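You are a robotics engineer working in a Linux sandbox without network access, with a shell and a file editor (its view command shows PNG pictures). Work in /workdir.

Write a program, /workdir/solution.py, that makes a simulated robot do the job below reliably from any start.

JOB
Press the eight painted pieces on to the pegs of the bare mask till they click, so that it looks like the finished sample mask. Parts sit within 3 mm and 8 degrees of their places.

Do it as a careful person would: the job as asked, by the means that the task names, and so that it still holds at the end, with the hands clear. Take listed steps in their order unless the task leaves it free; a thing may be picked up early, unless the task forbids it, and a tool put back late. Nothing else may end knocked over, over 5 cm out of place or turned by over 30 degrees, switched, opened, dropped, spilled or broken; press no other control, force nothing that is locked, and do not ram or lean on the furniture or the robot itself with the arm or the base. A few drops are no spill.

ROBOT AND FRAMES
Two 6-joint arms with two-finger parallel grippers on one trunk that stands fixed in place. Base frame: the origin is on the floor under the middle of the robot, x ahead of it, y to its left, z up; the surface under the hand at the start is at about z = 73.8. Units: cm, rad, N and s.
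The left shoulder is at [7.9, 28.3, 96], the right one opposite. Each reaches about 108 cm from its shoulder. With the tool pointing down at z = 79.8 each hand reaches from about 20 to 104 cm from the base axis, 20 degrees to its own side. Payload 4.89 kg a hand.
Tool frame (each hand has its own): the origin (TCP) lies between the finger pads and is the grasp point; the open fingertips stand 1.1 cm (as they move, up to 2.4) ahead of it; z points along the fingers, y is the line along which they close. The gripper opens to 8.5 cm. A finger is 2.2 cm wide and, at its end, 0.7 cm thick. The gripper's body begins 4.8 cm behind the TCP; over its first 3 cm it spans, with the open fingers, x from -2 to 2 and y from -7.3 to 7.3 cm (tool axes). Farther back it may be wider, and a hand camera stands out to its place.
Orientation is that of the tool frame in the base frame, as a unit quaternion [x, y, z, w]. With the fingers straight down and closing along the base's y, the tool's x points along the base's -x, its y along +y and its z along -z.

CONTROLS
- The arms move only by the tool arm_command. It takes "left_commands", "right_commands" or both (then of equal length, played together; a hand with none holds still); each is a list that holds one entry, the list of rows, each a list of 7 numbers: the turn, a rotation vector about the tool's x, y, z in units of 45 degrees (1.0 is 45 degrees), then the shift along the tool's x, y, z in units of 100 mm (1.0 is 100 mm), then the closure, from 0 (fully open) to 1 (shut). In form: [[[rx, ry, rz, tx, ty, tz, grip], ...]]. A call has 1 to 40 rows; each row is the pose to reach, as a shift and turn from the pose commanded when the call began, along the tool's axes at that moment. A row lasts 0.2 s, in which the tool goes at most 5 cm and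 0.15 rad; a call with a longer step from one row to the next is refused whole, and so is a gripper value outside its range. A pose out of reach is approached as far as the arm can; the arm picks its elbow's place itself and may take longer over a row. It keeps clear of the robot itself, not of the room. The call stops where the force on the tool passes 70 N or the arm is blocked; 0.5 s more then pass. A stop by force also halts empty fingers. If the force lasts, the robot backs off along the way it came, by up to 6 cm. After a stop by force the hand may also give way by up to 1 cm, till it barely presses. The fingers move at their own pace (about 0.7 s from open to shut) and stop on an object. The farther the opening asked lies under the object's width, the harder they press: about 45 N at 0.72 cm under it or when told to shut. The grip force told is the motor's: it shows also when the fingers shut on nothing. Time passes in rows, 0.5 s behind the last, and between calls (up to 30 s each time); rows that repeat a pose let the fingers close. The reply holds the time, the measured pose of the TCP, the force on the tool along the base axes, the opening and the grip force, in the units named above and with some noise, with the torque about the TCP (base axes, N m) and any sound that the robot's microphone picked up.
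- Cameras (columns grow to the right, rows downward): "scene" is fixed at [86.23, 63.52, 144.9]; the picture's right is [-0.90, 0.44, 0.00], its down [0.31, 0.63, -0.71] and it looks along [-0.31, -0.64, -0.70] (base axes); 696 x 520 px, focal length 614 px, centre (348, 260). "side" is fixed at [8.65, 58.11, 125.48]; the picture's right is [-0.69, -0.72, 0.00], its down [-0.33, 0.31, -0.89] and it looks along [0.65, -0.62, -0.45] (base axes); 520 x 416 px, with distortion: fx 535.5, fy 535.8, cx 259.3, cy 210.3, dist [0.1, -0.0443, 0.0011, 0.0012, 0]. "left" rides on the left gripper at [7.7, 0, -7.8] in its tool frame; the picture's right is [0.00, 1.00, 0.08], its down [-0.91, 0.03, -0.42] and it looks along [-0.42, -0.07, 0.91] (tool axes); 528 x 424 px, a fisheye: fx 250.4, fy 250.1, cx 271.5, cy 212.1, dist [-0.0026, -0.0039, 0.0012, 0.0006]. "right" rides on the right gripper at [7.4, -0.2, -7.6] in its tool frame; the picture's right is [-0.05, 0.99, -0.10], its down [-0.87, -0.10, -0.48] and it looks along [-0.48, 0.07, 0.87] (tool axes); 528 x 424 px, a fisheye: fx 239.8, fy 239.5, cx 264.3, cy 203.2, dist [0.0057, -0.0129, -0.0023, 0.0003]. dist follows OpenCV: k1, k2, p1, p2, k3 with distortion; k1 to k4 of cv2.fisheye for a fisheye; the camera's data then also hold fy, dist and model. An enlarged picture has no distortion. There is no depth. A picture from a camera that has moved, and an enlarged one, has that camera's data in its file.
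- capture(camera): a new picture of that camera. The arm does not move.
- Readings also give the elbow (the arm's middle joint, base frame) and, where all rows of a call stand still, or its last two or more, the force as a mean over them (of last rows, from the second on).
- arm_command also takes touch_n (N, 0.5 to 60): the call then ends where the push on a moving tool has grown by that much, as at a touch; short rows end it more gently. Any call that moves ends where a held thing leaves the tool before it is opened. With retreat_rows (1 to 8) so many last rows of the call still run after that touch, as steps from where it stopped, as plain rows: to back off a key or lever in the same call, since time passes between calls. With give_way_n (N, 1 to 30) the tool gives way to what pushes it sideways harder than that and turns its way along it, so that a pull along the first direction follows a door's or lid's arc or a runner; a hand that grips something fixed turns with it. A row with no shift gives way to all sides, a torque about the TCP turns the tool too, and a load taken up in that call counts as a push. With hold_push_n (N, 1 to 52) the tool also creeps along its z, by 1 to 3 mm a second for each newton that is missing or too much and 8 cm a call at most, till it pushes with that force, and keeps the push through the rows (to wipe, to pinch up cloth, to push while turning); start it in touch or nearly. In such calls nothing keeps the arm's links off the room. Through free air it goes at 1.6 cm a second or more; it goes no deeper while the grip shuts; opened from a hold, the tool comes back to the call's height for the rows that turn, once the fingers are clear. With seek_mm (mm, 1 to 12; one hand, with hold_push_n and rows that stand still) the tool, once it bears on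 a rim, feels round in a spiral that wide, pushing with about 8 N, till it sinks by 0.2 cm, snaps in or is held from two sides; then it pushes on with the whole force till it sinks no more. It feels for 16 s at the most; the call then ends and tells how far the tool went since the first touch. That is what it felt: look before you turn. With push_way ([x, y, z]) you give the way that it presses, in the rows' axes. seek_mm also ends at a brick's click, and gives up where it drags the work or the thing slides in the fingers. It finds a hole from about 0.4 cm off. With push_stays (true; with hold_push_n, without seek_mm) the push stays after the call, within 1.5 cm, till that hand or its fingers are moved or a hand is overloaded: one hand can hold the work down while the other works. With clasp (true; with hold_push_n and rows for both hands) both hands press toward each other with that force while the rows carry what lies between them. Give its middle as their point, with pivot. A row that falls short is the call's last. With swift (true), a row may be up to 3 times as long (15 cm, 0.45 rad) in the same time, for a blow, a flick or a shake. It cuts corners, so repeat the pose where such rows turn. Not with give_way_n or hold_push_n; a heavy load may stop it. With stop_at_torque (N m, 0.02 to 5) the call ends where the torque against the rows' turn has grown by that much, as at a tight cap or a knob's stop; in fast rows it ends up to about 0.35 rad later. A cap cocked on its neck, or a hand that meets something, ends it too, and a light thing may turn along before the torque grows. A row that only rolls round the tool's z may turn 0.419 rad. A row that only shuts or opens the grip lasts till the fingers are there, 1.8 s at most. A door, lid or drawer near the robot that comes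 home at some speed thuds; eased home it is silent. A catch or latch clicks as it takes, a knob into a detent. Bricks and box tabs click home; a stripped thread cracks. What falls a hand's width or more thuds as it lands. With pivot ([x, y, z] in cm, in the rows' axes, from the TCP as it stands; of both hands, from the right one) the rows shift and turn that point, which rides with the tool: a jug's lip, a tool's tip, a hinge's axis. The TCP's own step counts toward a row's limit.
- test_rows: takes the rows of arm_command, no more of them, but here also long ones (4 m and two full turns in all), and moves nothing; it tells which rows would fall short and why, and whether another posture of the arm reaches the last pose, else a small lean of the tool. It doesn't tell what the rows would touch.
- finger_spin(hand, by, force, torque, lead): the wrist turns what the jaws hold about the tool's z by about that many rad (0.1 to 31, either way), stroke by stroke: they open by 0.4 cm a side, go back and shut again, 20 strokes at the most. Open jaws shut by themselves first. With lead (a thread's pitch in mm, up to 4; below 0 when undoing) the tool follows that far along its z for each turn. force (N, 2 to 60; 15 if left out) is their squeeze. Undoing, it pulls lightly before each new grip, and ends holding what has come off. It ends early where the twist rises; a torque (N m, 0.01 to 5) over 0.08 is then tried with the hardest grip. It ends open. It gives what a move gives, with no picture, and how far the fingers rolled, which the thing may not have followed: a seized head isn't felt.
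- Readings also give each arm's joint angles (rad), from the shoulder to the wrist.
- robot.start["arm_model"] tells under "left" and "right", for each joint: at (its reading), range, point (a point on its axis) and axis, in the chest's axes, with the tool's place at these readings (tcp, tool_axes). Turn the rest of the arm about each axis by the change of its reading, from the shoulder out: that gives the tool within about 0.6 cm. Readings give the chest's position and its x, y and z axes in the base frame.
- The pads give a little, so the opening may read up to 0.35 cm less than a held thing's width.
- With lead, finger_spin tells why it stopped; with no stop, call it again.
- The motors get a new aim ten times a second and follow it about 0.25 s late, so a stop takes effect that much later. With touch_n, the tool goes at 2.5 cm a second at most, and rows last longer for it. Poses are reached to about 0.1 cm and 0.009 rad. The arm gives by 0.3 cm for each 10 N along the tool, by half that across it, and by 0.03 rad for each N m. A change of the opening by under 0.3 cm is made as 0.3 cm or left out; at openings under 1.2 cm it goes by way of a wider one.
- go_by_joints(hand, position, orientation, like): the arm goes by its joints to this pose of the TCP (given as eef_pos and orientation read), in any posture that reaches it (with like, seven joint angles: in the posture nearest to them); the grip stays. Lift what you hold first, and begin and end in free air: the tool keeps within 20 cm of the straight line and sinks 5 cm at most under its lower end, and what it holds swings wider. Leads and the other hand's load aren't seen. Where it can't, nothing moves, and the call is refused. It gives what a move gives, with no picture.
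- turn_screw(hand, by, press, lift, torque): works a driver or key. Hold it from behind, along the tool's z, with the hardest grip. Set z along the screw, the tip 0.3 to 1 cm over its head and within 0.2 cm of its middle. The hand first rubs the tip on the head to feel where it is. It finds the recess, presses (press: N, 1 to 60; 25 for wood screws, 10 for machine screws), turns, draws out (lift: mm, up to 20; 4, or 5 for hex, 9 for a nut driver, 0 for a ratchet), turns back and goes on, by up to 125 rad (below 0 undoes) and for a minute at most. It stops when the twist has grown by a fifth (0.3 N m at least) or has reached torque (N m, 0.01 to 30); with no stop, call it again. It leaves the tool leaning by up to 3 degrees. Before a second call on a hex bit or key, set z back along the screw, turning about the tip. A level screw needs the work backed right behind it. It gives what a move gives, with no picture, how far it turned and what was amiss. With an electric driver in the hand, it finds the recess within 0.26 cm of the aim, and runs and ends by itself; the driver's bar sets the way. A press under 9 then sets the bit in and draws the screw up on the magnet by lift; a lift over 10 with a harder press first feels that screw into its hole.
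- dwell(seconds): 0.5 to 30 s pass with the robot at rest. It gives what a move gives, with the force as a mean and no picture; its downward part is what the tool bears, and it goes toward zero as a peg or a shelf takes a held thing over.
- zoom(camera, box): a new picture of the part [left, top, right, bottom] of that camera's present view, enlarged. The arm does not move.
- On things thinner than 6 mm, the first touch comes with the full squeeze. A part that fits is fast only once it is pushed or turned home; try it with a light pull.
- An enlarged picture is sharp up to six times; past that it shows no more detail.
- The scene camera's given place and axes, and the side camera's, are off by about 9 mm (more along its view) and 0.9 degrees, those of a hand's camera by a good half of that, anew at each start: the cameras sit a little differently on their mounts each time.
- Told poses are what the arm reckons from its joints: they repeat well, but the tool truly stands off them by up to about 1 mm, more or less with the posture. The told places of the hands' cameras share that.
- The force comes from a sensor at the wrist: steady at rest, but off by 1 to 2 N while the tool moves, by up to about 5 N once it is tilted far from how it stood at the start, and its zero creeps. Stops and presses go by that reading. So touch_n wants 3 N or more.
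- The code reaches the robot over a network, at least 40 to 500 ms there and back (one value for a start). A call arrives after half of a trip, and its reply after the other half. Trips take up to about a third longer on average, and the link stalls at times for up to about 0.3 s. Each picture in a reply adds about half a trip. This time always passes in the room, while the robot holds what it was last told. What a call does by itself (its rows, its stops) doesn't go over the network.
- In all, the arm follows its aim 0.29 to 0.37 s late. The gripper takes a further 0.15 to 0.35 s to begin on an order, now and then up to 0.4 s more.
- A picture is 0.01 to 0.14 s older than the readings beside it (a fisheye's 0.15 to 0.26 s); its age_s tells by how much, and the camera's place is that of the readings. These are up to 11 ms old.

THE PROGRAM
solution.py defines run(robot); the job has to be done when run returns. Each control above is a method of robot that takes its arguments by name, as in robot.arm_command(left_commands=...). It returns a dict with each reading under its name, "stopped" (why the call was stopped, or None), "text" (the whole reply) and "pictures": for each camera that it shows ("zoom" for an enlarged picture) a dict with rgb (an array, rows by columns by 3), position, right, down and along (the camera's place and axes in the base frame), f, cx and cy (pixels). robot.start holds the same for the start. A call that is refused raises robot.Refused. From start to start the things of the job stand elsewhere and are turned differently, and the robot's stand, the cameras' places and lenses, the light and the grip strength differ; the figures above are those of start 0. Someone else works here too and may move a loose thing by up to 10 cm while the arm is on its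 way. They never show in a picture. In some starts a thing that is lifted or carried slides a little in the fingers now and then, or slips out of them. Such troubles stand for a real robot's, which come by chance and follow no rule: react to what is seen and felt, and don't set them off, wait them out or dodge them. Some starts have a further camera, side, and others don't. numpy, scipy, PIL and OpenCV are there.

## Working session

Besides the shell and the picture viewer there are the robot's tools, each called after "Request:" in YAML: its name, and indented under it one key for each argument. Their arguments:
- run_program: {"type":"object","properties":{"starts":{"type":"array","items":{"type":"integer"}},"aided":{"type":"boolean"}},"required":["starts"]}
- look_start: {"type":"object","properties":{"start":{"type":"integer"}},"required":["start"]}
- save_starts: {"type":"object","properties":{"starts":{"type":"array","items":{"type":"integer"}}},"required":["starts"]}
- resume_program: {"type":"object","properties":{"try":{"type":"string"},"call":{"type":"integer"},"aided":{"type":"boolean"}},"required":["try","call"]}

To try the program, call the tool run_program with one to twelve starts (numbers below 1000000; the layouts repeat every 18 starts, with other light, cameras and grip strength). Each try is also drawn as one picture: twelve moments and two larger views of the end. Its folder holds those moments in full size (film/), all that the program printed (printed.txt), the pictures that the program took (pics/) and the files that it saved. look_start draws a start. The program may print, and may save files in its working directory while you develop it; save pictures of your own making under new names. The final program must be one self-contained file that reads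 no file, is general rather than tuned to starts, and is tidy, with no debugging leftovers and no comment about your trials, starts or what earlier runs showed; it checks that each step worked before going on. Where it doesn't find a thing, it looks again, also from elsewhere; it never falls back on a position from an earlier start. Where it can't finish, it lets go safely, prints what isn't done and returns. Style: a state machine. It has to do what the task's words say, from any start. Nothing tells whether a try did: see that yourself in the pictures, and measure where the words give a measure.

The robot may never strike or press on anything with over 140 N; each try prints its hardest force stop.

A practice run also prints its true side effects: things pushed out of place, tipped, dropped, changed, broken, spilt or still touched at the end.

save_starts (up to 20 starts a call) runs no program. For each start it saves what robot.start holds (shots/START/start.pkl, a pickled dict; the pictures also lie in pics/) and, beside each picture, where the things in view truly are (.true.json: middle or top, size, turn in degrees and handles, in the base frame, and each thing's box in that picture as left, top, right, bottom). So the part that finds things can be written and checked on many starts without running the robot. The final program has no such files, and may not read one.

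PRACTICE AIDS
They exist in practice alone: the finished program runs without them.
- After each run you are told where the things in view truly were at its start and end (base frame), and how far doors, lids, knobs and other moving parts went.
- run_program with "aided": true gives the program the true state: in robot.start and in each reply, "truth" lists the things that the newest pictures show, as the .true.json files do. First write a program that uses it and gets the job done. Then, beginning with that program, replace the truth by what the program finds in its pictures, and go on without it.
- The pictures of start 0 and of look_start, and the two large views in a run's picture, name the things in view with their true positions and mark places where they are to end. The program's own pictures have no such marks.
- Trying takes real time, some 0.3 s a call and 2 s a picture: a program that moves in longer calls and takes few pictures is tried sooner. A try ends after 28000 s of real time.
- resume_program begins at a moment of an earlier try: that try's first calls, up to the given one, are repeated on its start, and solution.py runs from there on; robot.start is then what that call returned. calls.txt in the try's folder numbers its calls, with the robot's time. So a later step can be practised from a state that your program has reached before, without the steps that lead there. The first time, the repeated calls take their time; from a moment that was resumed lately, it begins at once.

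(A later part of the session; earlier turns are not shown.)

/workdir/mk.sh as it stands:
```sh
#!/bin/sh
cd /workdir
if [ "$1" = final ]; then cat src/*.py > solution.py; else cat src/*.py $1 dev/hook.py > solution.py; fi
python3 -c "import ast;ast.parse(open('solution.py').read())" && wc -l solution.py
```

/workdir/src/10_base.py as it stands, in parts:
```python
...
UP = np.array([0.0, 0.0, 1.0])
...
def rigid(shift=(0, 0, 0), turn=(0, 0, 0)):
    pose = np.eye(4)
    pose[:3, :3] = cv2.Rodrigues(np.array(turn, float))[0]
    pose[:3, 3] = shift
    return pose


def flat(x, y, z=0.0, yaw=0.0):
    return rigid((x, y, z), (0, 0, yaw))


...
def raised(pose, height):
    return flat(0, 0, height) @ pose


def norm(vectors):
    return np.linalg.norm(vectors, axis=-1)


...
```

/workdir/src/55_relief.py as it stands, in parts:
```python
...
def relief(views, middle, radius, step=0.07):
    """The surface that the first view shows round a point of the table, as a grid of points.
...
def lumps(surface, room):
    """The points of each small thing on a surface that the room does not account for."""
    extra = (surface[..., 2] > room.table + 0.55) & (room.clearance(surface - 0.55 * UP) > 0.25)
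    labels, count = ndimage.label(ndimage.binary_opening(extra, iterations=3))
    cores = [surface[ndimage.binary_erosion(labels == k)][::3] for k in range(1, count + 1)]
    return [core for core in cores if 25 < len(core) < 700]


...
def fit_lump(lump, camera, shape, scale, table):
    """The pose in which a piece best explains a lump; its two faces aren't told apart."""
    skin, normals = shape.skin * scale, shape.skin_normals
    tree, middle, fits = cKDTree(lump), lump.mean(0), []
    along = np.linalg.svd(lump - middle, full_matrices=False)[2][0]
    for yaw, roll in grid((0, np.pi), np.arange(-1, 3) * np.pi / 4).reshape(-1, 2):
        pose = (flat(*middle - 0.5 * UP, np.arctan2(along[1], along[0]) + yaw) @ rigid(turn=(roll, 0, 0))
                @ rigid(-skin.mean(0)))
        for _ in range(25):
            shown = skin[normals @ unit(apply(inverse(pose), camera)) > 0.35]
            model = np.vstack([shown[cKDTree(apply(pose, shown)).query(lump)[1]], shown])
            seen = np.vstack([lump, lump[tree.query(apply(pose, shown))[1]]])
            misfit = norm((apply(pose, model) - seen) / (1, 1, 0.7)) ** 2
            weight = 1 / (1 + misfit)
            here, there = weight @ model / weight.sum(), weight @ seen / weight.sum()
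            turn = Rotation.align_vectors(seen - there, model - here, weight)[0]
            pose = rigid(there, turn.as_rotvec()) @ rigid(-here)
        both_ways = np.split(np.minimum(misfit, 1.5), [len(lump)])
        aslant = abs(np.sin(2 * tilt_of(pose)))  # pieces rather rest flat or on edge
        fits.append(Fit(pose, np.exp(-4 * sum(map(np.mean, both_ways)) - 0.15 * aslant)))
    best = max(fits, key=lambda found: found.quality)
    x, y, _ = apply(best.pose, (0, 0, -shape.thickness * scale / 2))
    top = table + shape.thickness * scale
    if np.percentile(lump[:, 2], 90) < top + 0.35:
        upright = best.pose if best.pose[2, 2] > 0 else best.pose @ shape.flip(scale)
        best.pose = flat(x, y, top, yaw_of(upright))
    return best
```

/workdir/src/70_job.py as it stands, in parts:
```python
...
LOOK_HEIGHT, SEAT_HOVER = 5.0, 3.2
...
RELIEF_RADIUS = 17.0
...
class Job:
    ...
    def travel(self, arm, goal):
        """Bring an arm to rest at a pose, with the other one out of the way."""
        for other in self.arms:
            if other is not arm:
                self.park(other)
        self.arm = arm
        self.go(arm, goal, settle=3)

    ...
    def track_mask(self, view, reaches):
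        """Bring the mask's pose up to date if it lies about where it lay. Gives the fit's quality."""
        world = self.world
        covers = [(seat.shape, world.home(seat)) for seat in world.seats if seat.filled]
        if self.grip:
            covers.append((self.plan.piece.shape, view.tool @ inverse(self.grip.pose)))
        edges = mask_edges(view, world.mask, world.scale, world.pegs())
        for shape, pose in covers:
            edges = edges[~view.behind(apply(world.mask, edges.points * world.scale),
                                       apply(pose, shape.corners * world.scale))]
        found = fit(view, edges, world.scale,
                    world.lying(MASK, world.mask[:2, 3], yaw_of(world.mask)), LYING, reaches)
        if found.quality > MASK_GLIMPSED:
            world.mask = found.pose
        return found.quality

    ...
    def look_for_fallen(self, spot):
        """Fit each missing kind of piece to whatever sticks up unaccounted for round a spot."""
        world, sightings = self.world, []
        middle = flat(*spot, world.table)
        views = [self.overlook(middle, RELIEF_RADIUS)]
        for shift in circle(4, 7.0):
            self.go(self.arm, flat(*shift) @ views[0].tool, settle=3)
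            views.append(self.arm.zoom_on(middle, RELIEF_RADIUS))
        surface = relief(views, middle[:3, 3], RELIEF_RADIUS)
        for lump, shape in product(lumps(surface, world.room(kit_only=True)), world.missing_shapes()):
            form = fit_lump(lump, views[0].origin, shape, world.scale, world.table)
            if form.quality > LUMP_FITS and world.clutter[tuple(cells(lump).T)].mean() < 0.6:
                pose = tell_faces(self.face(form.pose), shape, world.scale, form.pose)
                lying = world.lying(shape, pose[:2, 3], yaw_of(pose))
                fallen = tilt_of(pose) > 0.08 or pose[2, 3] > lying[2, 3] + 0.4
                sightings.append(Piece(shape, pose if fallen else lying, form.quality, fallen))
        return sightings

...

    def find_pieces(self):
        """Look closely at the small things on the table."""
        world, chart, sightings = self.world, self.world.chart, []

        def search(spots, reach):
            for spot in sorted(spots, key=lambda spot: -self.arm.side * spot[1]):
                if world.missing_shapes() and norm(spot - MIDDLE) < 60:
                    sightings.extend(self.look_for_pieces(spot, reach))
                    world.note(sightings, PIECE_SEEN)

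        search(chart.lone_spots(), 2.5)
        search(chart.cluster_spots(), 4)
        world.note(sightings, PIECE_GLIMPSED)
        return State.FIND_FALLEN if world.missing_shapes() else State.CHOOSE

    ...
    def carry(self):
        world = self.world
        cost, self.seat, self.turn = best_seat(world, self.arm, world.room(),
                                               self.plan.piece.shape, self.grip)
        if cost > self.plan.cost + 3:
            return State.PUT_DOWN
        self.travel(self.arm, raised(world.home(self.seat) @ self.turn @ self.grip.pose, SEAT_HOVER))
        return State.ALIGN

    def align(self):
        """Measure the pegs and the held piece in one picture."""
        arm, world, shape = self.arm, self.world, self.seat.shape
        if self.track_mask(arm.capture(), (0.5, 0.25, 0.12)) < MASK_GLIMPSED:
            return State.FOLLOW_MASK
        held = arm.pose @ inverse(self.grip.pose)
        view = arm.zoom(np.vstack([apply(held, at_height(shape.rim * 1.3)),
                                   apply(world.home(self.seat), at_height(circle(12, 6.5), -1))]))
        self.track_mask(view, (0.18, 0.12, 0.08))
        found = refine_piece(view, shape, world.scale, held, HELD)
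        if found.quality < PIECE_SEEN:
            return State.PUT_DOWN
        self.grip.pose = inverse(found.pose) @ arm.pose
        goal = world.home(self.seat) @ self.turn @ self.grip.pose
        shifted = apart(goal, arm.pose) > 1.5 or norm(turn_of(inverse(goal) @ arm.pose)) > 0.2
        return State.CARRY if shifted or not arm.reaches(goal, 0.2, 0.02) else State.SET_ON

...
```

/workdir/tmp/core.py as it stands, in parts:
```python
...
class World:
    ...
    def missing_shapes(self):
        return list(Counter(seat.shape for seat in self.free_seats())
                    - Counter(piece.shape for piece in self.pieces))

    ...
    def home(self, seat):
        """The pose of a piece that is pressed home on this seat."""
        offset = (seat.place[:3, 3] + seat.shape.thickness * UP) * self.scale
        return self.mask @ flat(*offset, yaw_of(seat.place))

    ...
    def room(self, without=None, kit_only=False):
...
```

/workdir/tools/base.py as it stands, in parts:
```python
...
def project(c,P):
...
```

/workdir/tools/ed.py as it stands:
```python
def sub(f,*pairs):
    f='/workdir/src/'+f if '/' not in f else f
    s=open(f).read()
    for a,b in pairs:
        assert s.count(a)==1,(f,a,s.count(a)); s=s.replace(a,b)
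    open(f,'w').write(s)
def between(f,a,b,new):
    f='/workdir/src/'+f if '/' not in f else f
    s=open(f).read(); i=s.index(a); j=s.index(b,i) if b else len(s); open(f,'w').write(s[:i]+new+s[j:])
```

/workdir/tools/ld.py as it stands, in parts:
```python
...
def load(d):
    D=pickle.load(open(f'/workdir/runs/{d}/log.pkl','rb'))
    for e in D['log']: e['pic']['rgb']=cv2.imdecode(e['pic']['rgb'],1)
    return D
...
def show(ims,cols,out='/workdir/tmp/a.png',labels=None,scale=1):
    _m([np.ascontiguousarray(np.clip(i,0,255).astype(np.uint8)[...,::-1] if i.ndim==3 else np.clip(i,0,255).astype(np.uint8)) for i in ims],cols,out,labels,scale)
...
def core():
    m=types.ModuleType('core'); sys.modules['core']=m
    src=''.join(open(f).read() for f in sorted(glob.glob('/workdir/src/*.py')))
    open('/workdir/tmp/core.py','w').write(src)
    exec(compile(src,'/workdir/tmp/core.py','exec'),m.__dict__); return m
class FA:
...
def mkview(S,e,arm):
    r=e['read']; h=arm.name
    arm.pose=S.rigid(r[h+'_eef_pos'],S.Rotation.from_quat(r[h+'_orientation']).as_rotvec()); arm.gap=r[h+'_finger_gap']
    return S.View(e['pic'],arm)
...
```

View /workdir/tmp/b.png

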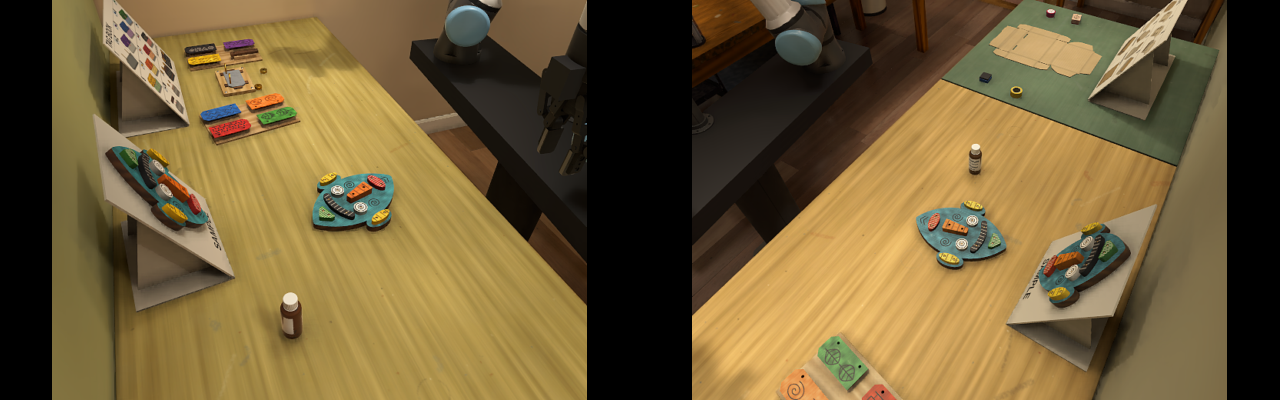

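```bash
cd /workdir && python3 - <<'E'
import sys; sys.path.insert(0,'tools')
from ed import *
sub('55_relief.py',('''    along = np.linalg.svd(lump - middle, full_matrices=False)[2][0]
''','''    along = np.linalg.svd(lump - middle, full_matrices=False)[2][0]
    heading = np.arctan2(along[1], along[0])
'''),('''        pose = (flat(*middle - 0.5 * UP, np.arctan2(along[1], along[0]) + yaw) @ rigid(turn=(roll, 0, 0))
                @ rigid(-skin.mean(0)))
''','''        pose = (flat(*middle - 0.5 * UP, heading + yaw) @ rigid(turn=(roll, 0, 0))
                @ rigid(-skin.mean(0)))
'''))
sub('70_job.py',('''"""Bring the mask's pose up to date if it lies about where it lay. Gives the fit's quality."""''',
'''"""Update the mask's pose if it lies about where it lay. Gives the fit's quality."""'''),
('''        surface = relief(views, middle[:3, 3], RELIEF_RADIUS)
        for lump, shape in product(lumps(surface, world.room(kit_only=True)), world.missing_shapes()):
''','''        strays = lumps(relief(views, middle[:3, 3], RELIEF_RADIUS), world.room(kit_only=True))
        for lump, shape in product(strays, world.missing_shapes()):
'''),
('''        self.travel(self.arm, raised(world.home(self.seat) @ self.turn @ self.grip.pose, SEAT_HOVER))
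''','''        goal = world.home(self.seat) @ self.turn @ self.grip.pose
        self.travel(self.arm, raised(goal, SEAT_HOVER))
'''))
from ld import *
import os
S=core(); ims={}; 
for d in sorted(os.listdir('runs'))[::-1]:
    s=int(d.split('start')[1])%18
    if s in ims or not os.path.exists(f'runs/{d}/log.pkl'): continue
    L=load(d)['log']; e=[x for x in L if x['state']=='find_pieces']
    if not e: continue
    mask=e[0]['st']['mask']; best=(0,None)
    for x in [x for x in L if x['state']=='survey'][:8]:
        v=mkview(S,x,FA(x['tag'][1])); im=x['pic']['rgb']; f=im.astype(float)+8
        teal=((np.log(f[...,0]/f[...,1])<-.1)&(np.log(f[...,2]/f[...,0])>.05)).astype(np.uint8)
        teal=cv2.morphologyEx(teal,cv2.MORPH_CLOSE,np.ones((7,7)))
        n,lab,st,ce=cv2.connectedComponentsWithStats(teal); m=v.project(mask[:3,3])
        for k in range(1,n):
            x0,y0,w,h,a=st[k]
            if np.linalg.norm(ce[k]-m)>45 and 800<a<16000 and 150<ce[k][0]<380 and 120<ce[k][1]<330 and w<170 and h<190 and a>best[0]:
                r=int(max(w,h)*.6); c=(x0+w//2,y0+h//2); best=(a,cv2.resize(cv2.getRectSubPix(im,(2*r,2*r),(float(c[0]),float(c[1]))),(240,240),interpolation=cv2.INTER_CUBIC)[::-1,::-1])
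    if best[1] is not None: ims[s]=best[1]
k=sorted(ims); print(k); show([ims[i] for i in k],6,labels=[str(i) for i in k])
E
./mk.sh final
```

```text
[0, 1, 2, 3, 4, 5, 6, 7, 8, 9, 10, 11, 12, 13, 14, 15, 16, 17]
1817 solution.py
```

View /workdir/tmp/a.png

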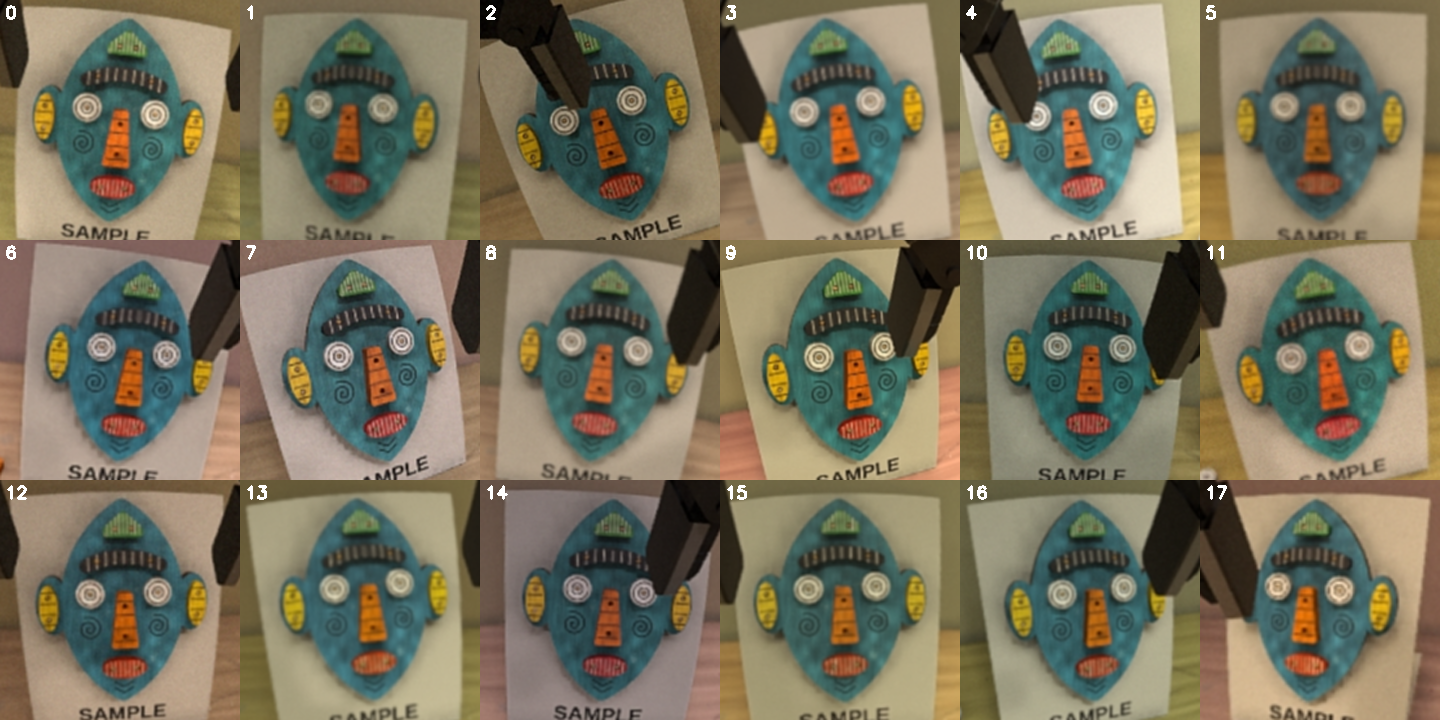

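```bash
cd /workdir && ./mk.sh final && md5sum solution.py && rm -rf tmp/src_029 && cp -r src tmp/src_029 && grep -nE "open\(|pickle|dbg|import " solution.py
```

```text
1817 solution.py
c637c4a0c1e018f86de826c058ef4824  solution.py
5:import re
6:from collections import Counter
7:from dataclasses import dataclass
8:from enum import Enum, auto
9:from itertools import product
11:import cv2
12:import numpy as np
13:from scipy import ndimage
14:from scipy.optimize import least_squares
15:from scipy.spatial import cKDTree
16:from scipy.spatial.transform import Rotation
17:from scipy.special import softmax
```

Request:
run_program:
  starts: [121,122,123,124,125,1803]

```text
start 121: the program ran to its end; ended at 655 s after 306 calls; force stops 0; side effects: none; picture: runs/029_start121/film.png
truly, at the start (base frame, cm): bare mask middle [79.0, 14.3, 75.8], turned -87.0 degrees; mask nose middle [70.0, 35.1, 75.3], turned 114.0 degrees; mask eye middle [62.3, -5.7, 75.0], turned 169.0 degrees; mask eye middle [62.2, -12.4, 75.0], turned -69.0 degrees; mask brow middle [82.5, -10.2, 75.0], turned -116.0 degrees; mask mouth middle [99.5, 37.7, 75.0], turned -66.0 degrees; mask ear middle [77.4, 42.9, 75.0], turned 41.0 degrees; mask ear middle [78.6, -21.1, 75.0], turned 77.0 degrees; mask crest middle [58.0, 18.9, 75.0], turned 46.0 degrees; glue bottle middle [75.4, 58.4, 83.2], turned 92.0 degrees; brown paint bottle middle [57.4, -31.3, 79.4], turned 108.0 degrees; green tag middle [77.9, -29.1, 76.3], turned -3.0 degrees; green paint bottle middle [96.1, -9.7, 79.4], turned 104.0 degrees; orange tag middle [77.4, -37.5, 76.3], turned -3.0 degrees; drying board middle [84.4, -33.7, 75.3], turned -93.0 degrees; red tag middle [91.3, -29.9, 76.3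], turned -3.0 degrees
truly, at the end (base frame, cm): bare mask middle [79.2, 14.3, 75.8], turned -87.0 degrees; mask nose middle [78.1, 14.3, 77.0], turned -87.0 degrees; mask eye middle [81.0, 18.1, 76.7], turned -128.0 degrees; mask eye middle [81.3, 10.7, 76.7], turned -52.0 degrees; mask brow middle [84.7, 14.6, 76.7], turned -87.0 degrees; mask mouth middle [72.2, 13.9, 76.7], turned 93.0 degrees; mask ear middle [79.3, 22.7, 76.7], turned 93.0 degrees; mask ear middle [80.2, 6.0, 76.7], turned -87.0 degrees; mask crest middle [88.6, 14.8, 76.7], turned -87.0 degrees; brown paint bottle middle [57.4, -31.3, 79.4], turned 108.0 degrees; ink cube middle [46.2, 71.8, 75.4], turned -113.0 degrees
All eight pieces are pressed home.

start 122: the program ran to its end; ended at 529 s after 268 calls; force stops 0; side effects: none; picture: runs/029_start122/film.png
truly, at the start (base frame, cm): bare mask middle [71.5, 2.0, 75.1], turned -126.0 degrees; mask nose middle [81.5, 27.3, 74.7], turned -117.0 degrees; mask eye middle [67.7, -29.2, 74.4], turned -34.0 degrees; mask eye middle [67.2, 39.5, 74.4], turned -33.0 degrees; mask brow middle [66.9, 26.5, 74.4], turned -100.0 degrees; mask mouth middle [55.9, 23.9, 74.4], turned -90.0 degrees; mask ear middle [74.8, -17.6, 74.4], turned 48.0 degrees; mask ear middle [61.1, -18.0, 74.4], turned 5.0 degrees; mask crest middle [85.4, -18.4, 74.4], turned -50.0 degrees; green tag middle [62.5, -38.4, 75.6], turned -4.0 degrees; orange tag middle [61.9, -46.5, 75.6], turned -4.0 degrees; drying board middle [68.6, -42.9, 74.6], turned -94.0 degrees; red tag middle [75.4, -39.3, 75.6], turned -4.0 degrees; blue tag middle [74.8, -47.4, 75.6], turned 176.0 degrees; thumb nut middle [66.1, -57.7, 74.5], turned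 -71.0 degrees
truly, at the end (base frame, cm): 
All eight pieces are pressed home.

start 123: the program ran to its end; ended at 565 s after 266 calls; force stops 0; side effects: none; picture: runs/029_start123/film.png
truly, at the start (base frame, cm): bare mask middle [61.4, 11.8, 75.3], turned -97.0 degrees; mask nose middle [58.8, 47.6, 74.8], turned 113.0 degrees; mask eye middle [89.9, 3.6, 74.5], turned -106.0 degrees; mask eye middle [80.9, -7.3, 74.5], turned -107.0 degrees; mask brow middle [86.6, 13.0, 74.5], turned -60.0 degrees; mask mouth middle [82.6, 33.0, 74.5], turned 76.0 degrees; mask ear middle [86.7, 46.0, 74.5], turned -79.0 degrees; mask ear middle [82.8, 23.0, 74.5], turned 114.0 degrees; mask crest middle [76.7, -13.8, 74.5], turned -136.0 degrees; green paint bottle middle [64.1, -12.5, 78.8], turned -113.0 degrees; green tag middle [73.0, -26.9, 75.8], turned 4.0 degrees; orange tag middle [73.6, -35.4, 75.8], turned 4.0 degrees; drying board middle [80.1, -30.7, 74.8], turned -86.0 degrees; brown paint bottle middle [89.8, -16.9, 78.8], turned 119.0 degrees; red tag middle [86.6, -25.9, 75.8], turned 4.0 degrees; blue tag middle [87.2, -34.4, 75.8], turned -176.0 degrees
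truly, at the end (base frame, cm): bare mask middle [61.3, 11.7, 75.3], turned -98.0 degrees; mask nose middle [60.2, 11.9, 76.5], turned -97.0 degrees; mask eye middle [63.8, 15.2, 76.2], turned 112.0 degrees; mask eye middle [62.7, 7.7, 76.2], turned -101.0 degrees; mask brow middle [66.9, 11.0, 76.2], turned -98.0 degrees; mask mouth middle [54.1, 12.7, 76.2], turned -98.0 degrees; mask ear middle [60.7, 3.2, 76.2], turned -97.0 degrees; mask ear middle [63.0, 20.2, 76.2], turned 82.0 degrees; mask crest middle [70.9, 10.4, 76.2], turned -97.0 degrees; ink cube middle [45.5, 69.9, 74.9], turned -64.0 degrees
truly, parts that move: kit box right back ear turns from 90 (shut) to 0 (open) degrees: 0 at the start, 0 to 0 on the way, 0 at the end; kit box right side turns from 90 (shut) to 0 (open) degrees: 0 at the start, 0 to 0 on the way, 0 at the end; kit box right lid wing turns from 90 (shut) to 0 (open) degrees: 0 at the start, 0 to 0 on the way, 0 at the end
All eight pieces are pressed home.

start 124: the program ran to its end; ended at 647 s after 301 calls; force stops 0; side effects: none; picture: runs/029_start124/film.png
truly, at the start (base frame, cm): bare mask middle [74.1, 9.0, 76.3], turned -68.0 degrees; mask nose middle [67.3, -22.4, 75.8], turned -19.0 degrees; mask eye middle [96.4, 27.7, 75.5], turned -110.0 degrees; mask eye middle [65.2, 39.5, 75.5], turned -129.0 degrees; mask brow middle [57.5, 38.9, 75.5], turned 70.0 degrees; mask mouth middle [65.8, -7.0, 75.5], turned 93.0 degrees; mask ear middle [84.8, 39.0, 75.5], turned -7.0 degrees; mask ear middle [89.7, -16.6, 75.5], turned -144.0 degrees; mask crest middle [82.4, -7.3, 75.5], turned 106.0 degrees; green tag middle [67.2, -34.9, 76.7], turned 19.0 degrees; red tag middle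 [79.6, -30.8, 76.7], turned 19.0 degrees; washi tape middle [48.9, 72.2, 75.9], turned 54.0 degrees; drying board middle [74.7, -36.8, 75.7], turned -71.0 degrees; orange tag middle [69.8, -42.7, 76.7], turned 19.0 degrees
truly, at the end (base frame, cm): bare mask middle [74.2, 9.0, 76.3], turned -68.0 degrees; mask nose middle [73.2, 8.6, 77.4], turned -68.0 degrees; mask eye middle [74.6, 13.2, 77.1], turned 46.0 degrees; mask eye middle [77.5, 6.2, 77.1], turned -152.0 degrees; mask brow middle [79.4, 11.1, 77.1], turned -68.0 degrees; mask mouth middle [67.5, 6.3, 77.1], turned 112.0 degrees; mask ear middle [71.5, 17.1, 77.1], turned -68.0 degrees; mask ear middle [77.9, 1.3, 77.1], turned -68.0 degrees; mask crest middle [83.1, 12.6, 77.1], turned -68.0 degrees; green tag middle [67.2, -34.9, 76.7], turned 19.0 degrees; orange tag middle [69.8, -42.7, 76.7], turned 19.0 degrees; washi tape middle [48.9, 72.2, 75.9], turned 54.0 degrees; ink cube middle [34.6, 72.1, 75.8], turned -143.0 degrees
All eight pieces are pressed home.

start 125: the program ran to its end; ended at 750 s after 314 calls; force stops 0; side effects: none; picture: runs/029_start125/film.png
truly, at the start (base frame, cm): bare mask middle [82.0, -19.8, 74.9], turned -121.0 degrees; mask nose middle [85.0, -36.3, 74.4], turned -111.0 degrees; mask eye middle [95.5, -1.7, 74.1], turned 113.0 degrees; mask eye middle [73.8, -40.6, 74.1], turned -79.0 degrees; mask brow middle [84.1, 17.7, 74.1], turned -87.0 degrees; mask mouth middle [85.9, -7.2, 74.1], turned -35.0 degrees; mask ear middle [65.1, -13.5, 74.1], turned -145.0 degrees; mask ear middle [58.8, -42.5, 74.1], turned 138.0 degrees; mask crest middle [68.2, 12.7, 74.1], turned -137.0 degrees; washi tape middle [78.3, 40.3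, 74.6], turned -77.0 degrees; ink cube middle [73.2, 46.6, 74.5], turned -110.0 degrees; green tag middle [67.5, -59.0, 75.4], turned -1.0 degrees; red tag middle [81.1, -59.3, 75.4], turned -1.0 degrees; drying board middle [74.2, -63.4, 74.4], turned -91.0 degrees
truly, at the end (base frame, cm): bare mask middle [82.0, -19.9, 74.9], turned -121.0 degrees; mask nose middle [81.1, -19.3, 76.0], turned -121.0 degrees; mask eye middle [81.8, -24.0, 75.7], turned -144.0 degrees; mask eye middle [85.5, -17.8, 75.7], turned -65.0 degrees; mask brow middle [86.6, -22.7, 75.7], turned -120.0 degrees; mask mouth middle [76.0, -16.3, 75.7], turned 59.0 degrees; mask ear middle [86.6, -13.1, 75.7], turned -121.0 degrees; mask ear middle [78.2, -27.2, 75.7], turned 59.0 degrees; mask crest middle [89.9, -24.6, 75.7], turned -121.0 degrees; green tag middle [67.5, -59.0, 75.4], turned -1.0 degrees
truly, parts that move: kit box right front ear turns from 90 (shut) to 0 (open) degrees: -0 at the start, -0 to -0 on the way, -0 at the end; kit box right back ear turns from 90 (shut) to 0 (open) degrees: 0 at the start, 0 to 0 on the way, 0 at the end; kit box right side turns from 90 (shut) to 0 (open) degrees: 0 at the start, 0 to 0 on the way, 0 at the end; kit box right lid wing turns from 90 (shut) to 0 (open) degrees: 0 at the start, 0 to 0 on the way, 0 at the end
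carry was cut short: stopped in row 4 (right hand): the held thing left the tool; the commanded pose is now the measured one
All eight pieces are pressed home.

start 1803: the program ran to its end; ended at 766 s after 345 calls; force stops 0; side effects: none; picture: runs/029_start1803/film.png
truly, at the start (base frame, cm): bare mask middle [72.9, 17.4, 75.7], turned -86.0 degrees; mask nose middle [91.7, 17.1, 75.2], turned -173.0 degrees; mask eye middle [68.0, -9.6, 74.8], turned 40.0 degrees; mask eye middle [76.9, 42.4, 74.8], turned 133.0 degrees; mask brow middle [86.1, 47.2, 74.8], turned 117.0 degrees; mask mouth middle [83.4, -4.9, 74.8], turned 115.0 degrees; mask ear middle [65.6, 44.0, 74.8], turned -41.0 degrees; mask ear middle [78.1, 3.7, 74.8], turned 72.0 degrees; mask crest middle [102.7, 0.6, 74.8], turned -111.0 degrees; ink cube middle [44.6, 78.0, 75.2], turned -64.0 degrees; washi tape middle [56.0, 82.2, 75.1], turned -36.0 degrees; green tag middle [79.2, -29.6, 76.0], turned 58.0 degrees; red tag middle [86.3, -18.3, 76.0], turned 58.0 degrees
truly, at the end (base frame, cm): bare mask middle [72.9, 17.4, 75.7], turned -85.0 degrees; mask nose middle [71.7, 17.3, 76.9], turned -85.0 degrees; mask eye middle [74.7, 21.7, 76.6], turned 105.0 degrees; mask eye middle [75.3, 13.5, 76.6], turned 96.0 degrees; mask brow middle [78.9, 17.9, 76.6], turned -85.0 degrees; mask mouth middle [65.1, 16.8, 76.6], turned 95.0 degrees; mask ear middle [74.2, 8.3, 76.6], turned -86.0 degrees; mask ear middle [72.7, 26.6, 76.6], turned 95.0 degrees; mask crest middle [83.2, 18.3, 76.6], turned -85.0 degrees
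All eight pieces are pressed home.
```

View /workdir/runs/029_start122/film.png

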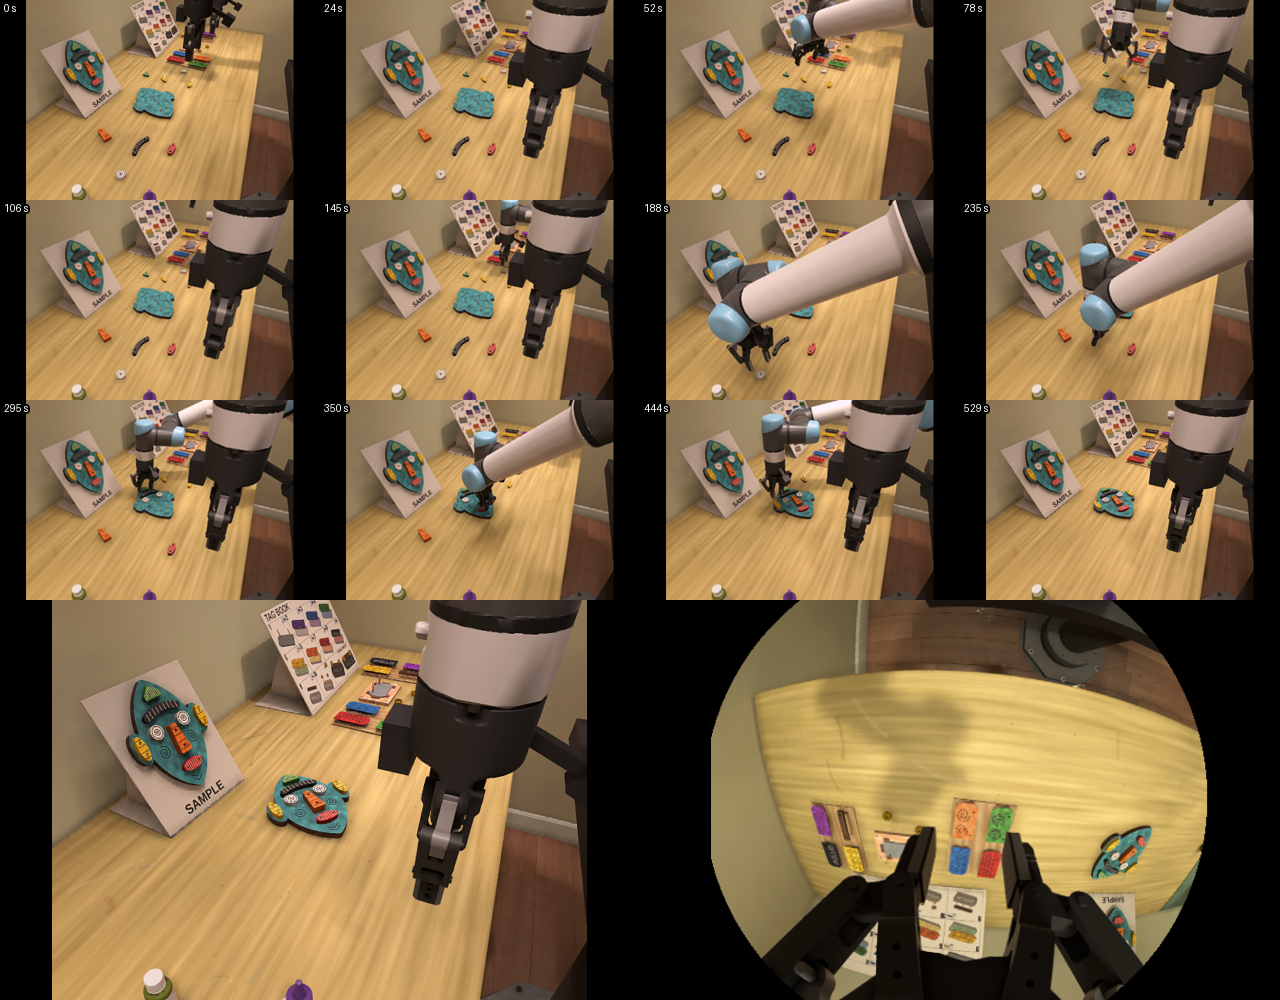

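Request:
run_program:
  starts: [36000,54001,72002,90004,108005,126008]

```text
start 36000: the program ran to its end; ended at 550 s after 258 calls; force stops 0; side effects: none; picture: runs/030_start36000/film.png
truly, at the start (base frame, cm): bare mask middle [72.0, -5.9, 75.2], turned -89.0 degrees; mask nose middle [77.4, 10.9, 74.7], turned -161.0 degrees; mask eye middle [73.5, 24.2, 74.4], turned 135.0 degrees; mask eye middle [65.9, -37.7, 74.4], turned -101.0 degrees; mask brow middle [86.0, 20.7, 74.4], turned 125.0 degrees; mask mouth middle [70.3, -27.4, 74.4], turned 128.0 degrees; mask ear middle [62.1, 32.4, 74.4], turned 125.0 degrees; mask ear middle [74.4, -22.9, 74.4], turned 118.0 degrees; mask crest middle [52.9, -23.0, 74.4], turned 125.0 degrees; washi tape middle [67.4, 57.9, 74.7], turned -45.0 degrees; ink cube middle [48.7, 56.5, 74.7], turned -129.0 degrees; green tag middle [61.8, -50.7, 75.7], turned 9.0 degrees; red tag middle [75.5, -48.7, 75.7], turned 9.0 degrees; drying board middle [69.3, -54.0, 74.7], turned -81.0 degrees; brown paint bottle middle [97.9, 31.3, 78.7], turned 13.0 degrees; sample mask middle [99.5, -8.1, 88.1], turned -91.0 degrees
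truly, at the end (base frame, cm): bare mask middle [71.7, -6.1, 75.2], turned -88.0 degrees; mask nose middle [70.5, -6.2, 76.4], turned -87.0 degrees; mask eye middle [73.9, -10.0, 76.1], turned 108.0 degrees; mask eye middle [73.6, -2.1, 76.1], turned -41.0 degrees; mask brow middle [77.5, -5.9, 76.1], turned -88.0 degrees; mask mouth middle [64.2, -6.5, 76.1], turned -88.0 degrees; mask ear middle [72.6, -15.0, 76.1], turned 93.0 degrees; mask ear middle [71.9, 2.7, 76.1], turned 92.0 degrees; mask crest middle [81.6, -5.7, 76.1], turned -87.0 degrees; ink cube middle [48.7, 56.5, 74.7], turned -129.0 degrees; green tag middle [61.8, -50.7, 75.7], turned 9.0 degrees; orange tag middle [63.1, -59.3, 75.7], turned 9.0 degrees; thumb nut middle [54.5, -69.0, 74.4], turned -111.0 degrees
truly, parts that move: kit box right back ear turns from 90 (shut) to 0 (open) degrees: 0 at the start, 0 to 0 on the way, 0 at the end; kit box right lid wing turns from 90 (shut) to 0 (open) degrees: 0 at the start, 0 to 0 on the way, 0 at the end; kit box right side turns from 90 (shut) to 0 (open) degrees: 0 at the start, 0 to 0 on the way, 0 at the end
All eight pieces are pressed home.

start 54001: the program ran to its end; ended at 721 s after 346 calls; force stops 0; side effects: none; picture: runs/030_start54001/film.png
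truly, at the start (base frame, cm): bare mask middle [84.4, -2.2, 74.8], turned -117.0 degrees; mask nose middle [84.3, 17.4, 74.3], turned -45.0 degrees; mask eye middle [71.4, 23.2, 74.0], turned 163.0 degrees; mask eye middle [60.9, 20.0, 74.0], turned 88.0 degrees; mask brow middle [95.5, -30.5, 74.0], turned -17.0 degrees; mask mouth middle [74.8, 20.1, 74.0], turned 44.0 degrees; mask ear middle [53.8, -18.3, 74.0], turned 104.0 degrees; mask ear middle [74.1, -32.4, 74.0], turned 42.0 degrees; mask crest middle [77.0, -23.9, 74.0], turned -81.0 degrees; green tag middle [67.6, -40.4, 75.3], turned -29.0 degrees; glue bottle middle [76.6, 41.5, 82.2], turned 77.0 degrees; orange tag middle [63.5, -47.9, 75.3], turned -29.0 degrees; drying board middle [71.4, -47.4, 74.3], turned -119.0 degrees; red tag middle [79.4, -47.0, 75.3], turned -29.0 degrees; blue tag middle [75.3, -54.4, 75.3], turned 151.0 degrees; brown paint bottle middle [65.5, -11.2, 78.4], turned 149.0 degrees
truly, at the end (base frame, cm): bare mask middle [84.4, -2.1, 74.8], turned -117.0 degrees; mask nose middle [83.4, -1.6, 75.9], turned -117.0 degrees; mask eye middle [87.7, 0.3, 75.7], turned -164.0 degrees; mask eye middle [84.4, -6.3, 75.7], turned 46.0 degrees; mask brow middle [89.2, -4.5, 75.7], turned -117.0 degrees; mask mouth middle [78.1, 1.1, 75.7], turned 63.0 degrees; mask ear middle [81.1, -9.8, 75.7], turned 63.0 degrees; mask ear middle [88.6, 5.1, 75.7], turned -117.0 degrees; mask crest middle [92.7, -6.3, 75.7], turned -117.0 degrees; orange tag middle [63.5, -47.9, 75.3], turned -29.0 degrees; thumb nut middle [57.5, -58.9, 74.1], turned -114.0 degrees; green tag middle [67.6, -40.4, 75.3], turned -29.0 degrees; ink cube middle [62.4, 64.3, 74.4], turned 106.0 degrees
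put_down was cut short: stopped in row 27 (right hand): the held thing left the tool; the commanded pose is now the measured one
All eight pieces are pressed home.

start 72002: the program ran to its end; ended at 533 s after 260 calls; force stops 0; side effects: none; picture: runs/030_start72002/film.png
truly, at the start (base frame, cm): bare mask middle [56.3, 18.4, 75.2], turned -138.0 degrees; mask nose middle [79.6, 28.5, 74.7], turned 137.0 degrees; mask eye middle [85.5, -13.3, 74.4], turned 57.0 degrees; mask eye middle [63.4, -0.2, 74.4], turned -15.0 degrees; mask brow middle [47.8, 51.6, 74.4], turned 155.0 degrees; mask mouth middle [63.4, 47.0, 74.4], turned -139.0 degrees; mask ear middle [69.9, -10.3, 74.4], turned 146.0 degrees; mask ear middle [80.7, 5.8, 74.4], turned -164.0 degrees; mask crest middle [71.9, 35.6, 74.4], turned -64.0 degrees; green tag middle [79.5, -24.2, 75.6], turned 8.0 degrees; orange tag middle [80.6, -32.7, 75.6], turned 8.0 degrees; washi tape middle [47.3, 74.8, 74.7], turned -37.0 degrees; brown paint bottle middle [91.2, -1.9, 78.6], turned -128.0 degrees; drying board middle [86.8, -27.5, 74.6], turned -82.0 degrees
truly, at the end (base frame, cm): bare mask middle [56.3, 18.2, 75.2], turned -138.0 degrees; mask nose middle [55.5, 19.2, 76.5], turned -138.0 degrees; mask eye middle [54.7, 13.9, 76.2], turned 144.0 degrees; mask eye middle [60.9, 19.4, 76.2], turned -4.0 degrees; mask brow middle [60.4, 13.6, 76.2], turned -138.0 degrees; mask mouth middle [51.0, 24.2, 76.2], turned -139.0 degrees; mask ear middle [49.7, 11.6, 76.2], turned 42.0 degrees; mask ear middle [63.8, 24.1, 76.2], turned -138.0 degrees; mask crest middle [63.3, 10.3, 76.2], turned -138.0 degrees
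truly, parts that move: kit box right back ear turns from 90 (shut) to 0 (open) degrees: 0 at the start, 0 to 0 on the way, 0 at the end; kit box right side turns from 90 (shut) to 0 (open) degrees: 0 at the start, 0 to 0 on the way, 0 at the end; kit box right lid wing turns from 90 (shut) to 0 (open) degrees: 0 at the start, 0 to 0 on the way, 0 at the end
All eight pieces are pressed home.

start 90004: the program ran to its end; ended at 491 s after 254 calls; force stops 0; side effects: none; picture: runs/030_start90004/film.png
truly, at the start (base frame, cm): bare mask middle [61.1, 11.3, 74.8], turned 107.0 degrees; mask nose middle [81.0, 16.8, 74.3], turned 123.0 degrees; mask eye middle [80.7, 8.9, 74.0], turned -98.0 degrees; mask eye middle [93.0, 6.9, 74.0], turned 128.0 degrees; mask brow middle [60.3, 47.4, 74.0], turned 58.0 degrees; mask mouth middle [76.2, 38.6, 74.0], turned 12.0 degrees; mask ear middle [82.9, 26.9, 74.0], turned -4.0 degrees; mask ear middle [51.5, 31.1, 74.0], turned 83.0 degrees; mask crest middle [76.1, -7.2, 74.0], turned 35.0 degrees; brown paint bottle middle [68.3, -22.5, 78.3], turned 175.0 degrees; green paint bottle middle [57.5, 61.7, 78.3], turned -128.0 degrees; green tag middle [81.3, -20.1, 75.2], turned -21.0 degrees; orange tag middle [78.4, -27.9, 75.2], turned -21.0 degrees; drying board middle [86.0, -26.3, 74.2], turned -111.0 degrees
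truly, at the end (base frame, cm): bare mask middle [60.9, 11.4, 74.8], turned 107.0 degrees; mask nose middle [62.0, 11.7, 76.1], turned 107.0 degrees; mask eye middle [57.7, 14.6, 75.8], turned -96.0 degrees; mask eye middle [60.0, 6.9, 75.8], turned 115.0 degrees; mask brow middle [55.2, 9.7, 75.8], turned 107.0 degrees; mask mouth middle [68.3, 13.6, 75.8], turned -73.0 degrees; mask ear middle [57.7, 19.9, 75.8], turned -73.0 degrees; mask ear middle [63.0, 2.5, 75.8], turned 107.0 degrees; mask crest middle [51.1, 8.4, 75.8], turned 107.0 degrees; green paint bottle middle [57.5, 61.7, 78.3], turned -128.0 degrees
All eight pieces are pressed home.

start 108005: the program ran to its end; ended at 530 s after 255 calls; force stops 0; side effects: none; picture: runs/030_start108005/film.png
truly, at the start (base frame, cm): bare mask middle [76.8, -1.1, 74.9], turned -85.0 degrees; mask nose middle [69.6, -23.3, 74.4], turned -144.0 degrees; mask eye middle [85.7, -23.5, 74.1], turned -60.0 degrees; mask eye middle [57.8, 24.2, 74.1], turned 78.0 degrees; mask brow middle [98.6, 22.5, 74.1], turned -25.0 degrees; mask mouth middle [92.2, 14.1, 74.1], turned 178.0 degrees; mask ear middle [76.0, 31.0, 74.1], turned -140.0 degrees; mask ear middle [80.9, -30.5, 74.1], turned 178.0 degrees; mask crest middle [58.4, -29.7, 74.1], turned 4.0 degrees; green tag middle [67.1, -38.6, 75.5], turned -18.0 degrees; red tag middle [80.3, -42.9, 75.5], turned -18.0 degrees; drying board middle [72.4, -44.9, 74.5], turned -108.0 degrees; orange tag middle [64.4, -46.9, 75.5], turned -18.0 degrees; blue tag middle [77.6, -51.2, 75.5], turned 162.0 degrees; brown paint bottle middle [71.7, 21.1, 78.5], turned -5.0 degrees; sample mask middle [105.9, -6.6, 87.0], turned -98.0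 degrees
truly, at the end (base frame, cm): 
All eight pieces are pressed home.

start 126008: the program ran to its end; ended at 609 s after 297 calls; force stops 0; side effects: none; picture: runs/030_start126008/film.png
truly, at the start (base frame, cm): bare mask middle [65.9, 1.0, 74.5], turned 102.0 degrees; mask nose middle [90.2, -6.9, 74.0], turned -57.0 degrees; mask eye middle [88.5, -16.5, 73.7], turned 169.0 degrees; mask eye middle [105.7, 14.4, 73.7], turned 90.0 degrees; mask brow middle [82.3, -7.8, 73.7], turned -100.0 degrees; mask mouth middle [76.5, 20.4, 73.7], turned 119.0 degrees; mask ear middle [88.6, 9.6, 73.7], turned -45.0 degrees; mask ear middle [72.0, -22.1, 73.7], turned -128.0 degrees; mask crest middle [56.1, -23.3, 73.7], turned 35.0 degrees; glue bottle middle [84.0, -37.6, 81.8], turned -67.0 degrees; red tag middle [71.6, -49.8, 74.9], turned 1.0 degrees; green tag middle [57.9, -50.1, 74.9], turned 1.0 degrees; drying board middle [64.9, -54.2, 74.0], turned -89.0 degrees; blue tag middle [71.9, -58.4, 74.9], turned -179.0 degrees; orange tag middle [58.1, -58.7, 74.9], turned 1.0 degrees; brown paint bottle middle [83.0, 38.5, 78.0], turned -151.0 degrees
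truly, at the end (base frame, cm): bare mask middle [65.8, 1.1, 74.5], turned 102.0 degrees; mask nose middle [67.0, 1.3, 75.8], turned 102.0 degrees; mask eye middle [64.6, -3.4, 75.5], turned -165.0 degrees; mask eye middle [62.9, 4.6, 75.5], turned -152.0 degrees; mask brow middle [59.9, -0.2, 75.5], turned 102.0 degrees; mask mouth middle [73.5, 2.8, 75.5], turned 102.0 degrees; mask ear middle [63.3, 10.0, 75.5], turned -77.0 degrees; mask ear middle [67.3, -8.1, 75.5], turned -78.0 degrees; mask crest middle [55.7, -1.2, 75.5], turned 102.0 degrees; green tag middle [57.9, -50.1, 74.9], turned 1.0 degrees; orange tag middle [58.1, -58.7, 74.9], turned 1.0 degrees; drying board middle [64.9, -54.2, 74.0], turned -89.0 degrees; ink cube middle [62.2, 61.2, 74.0], turned -161.0 degrees
All eight pieces are pressed home.
```

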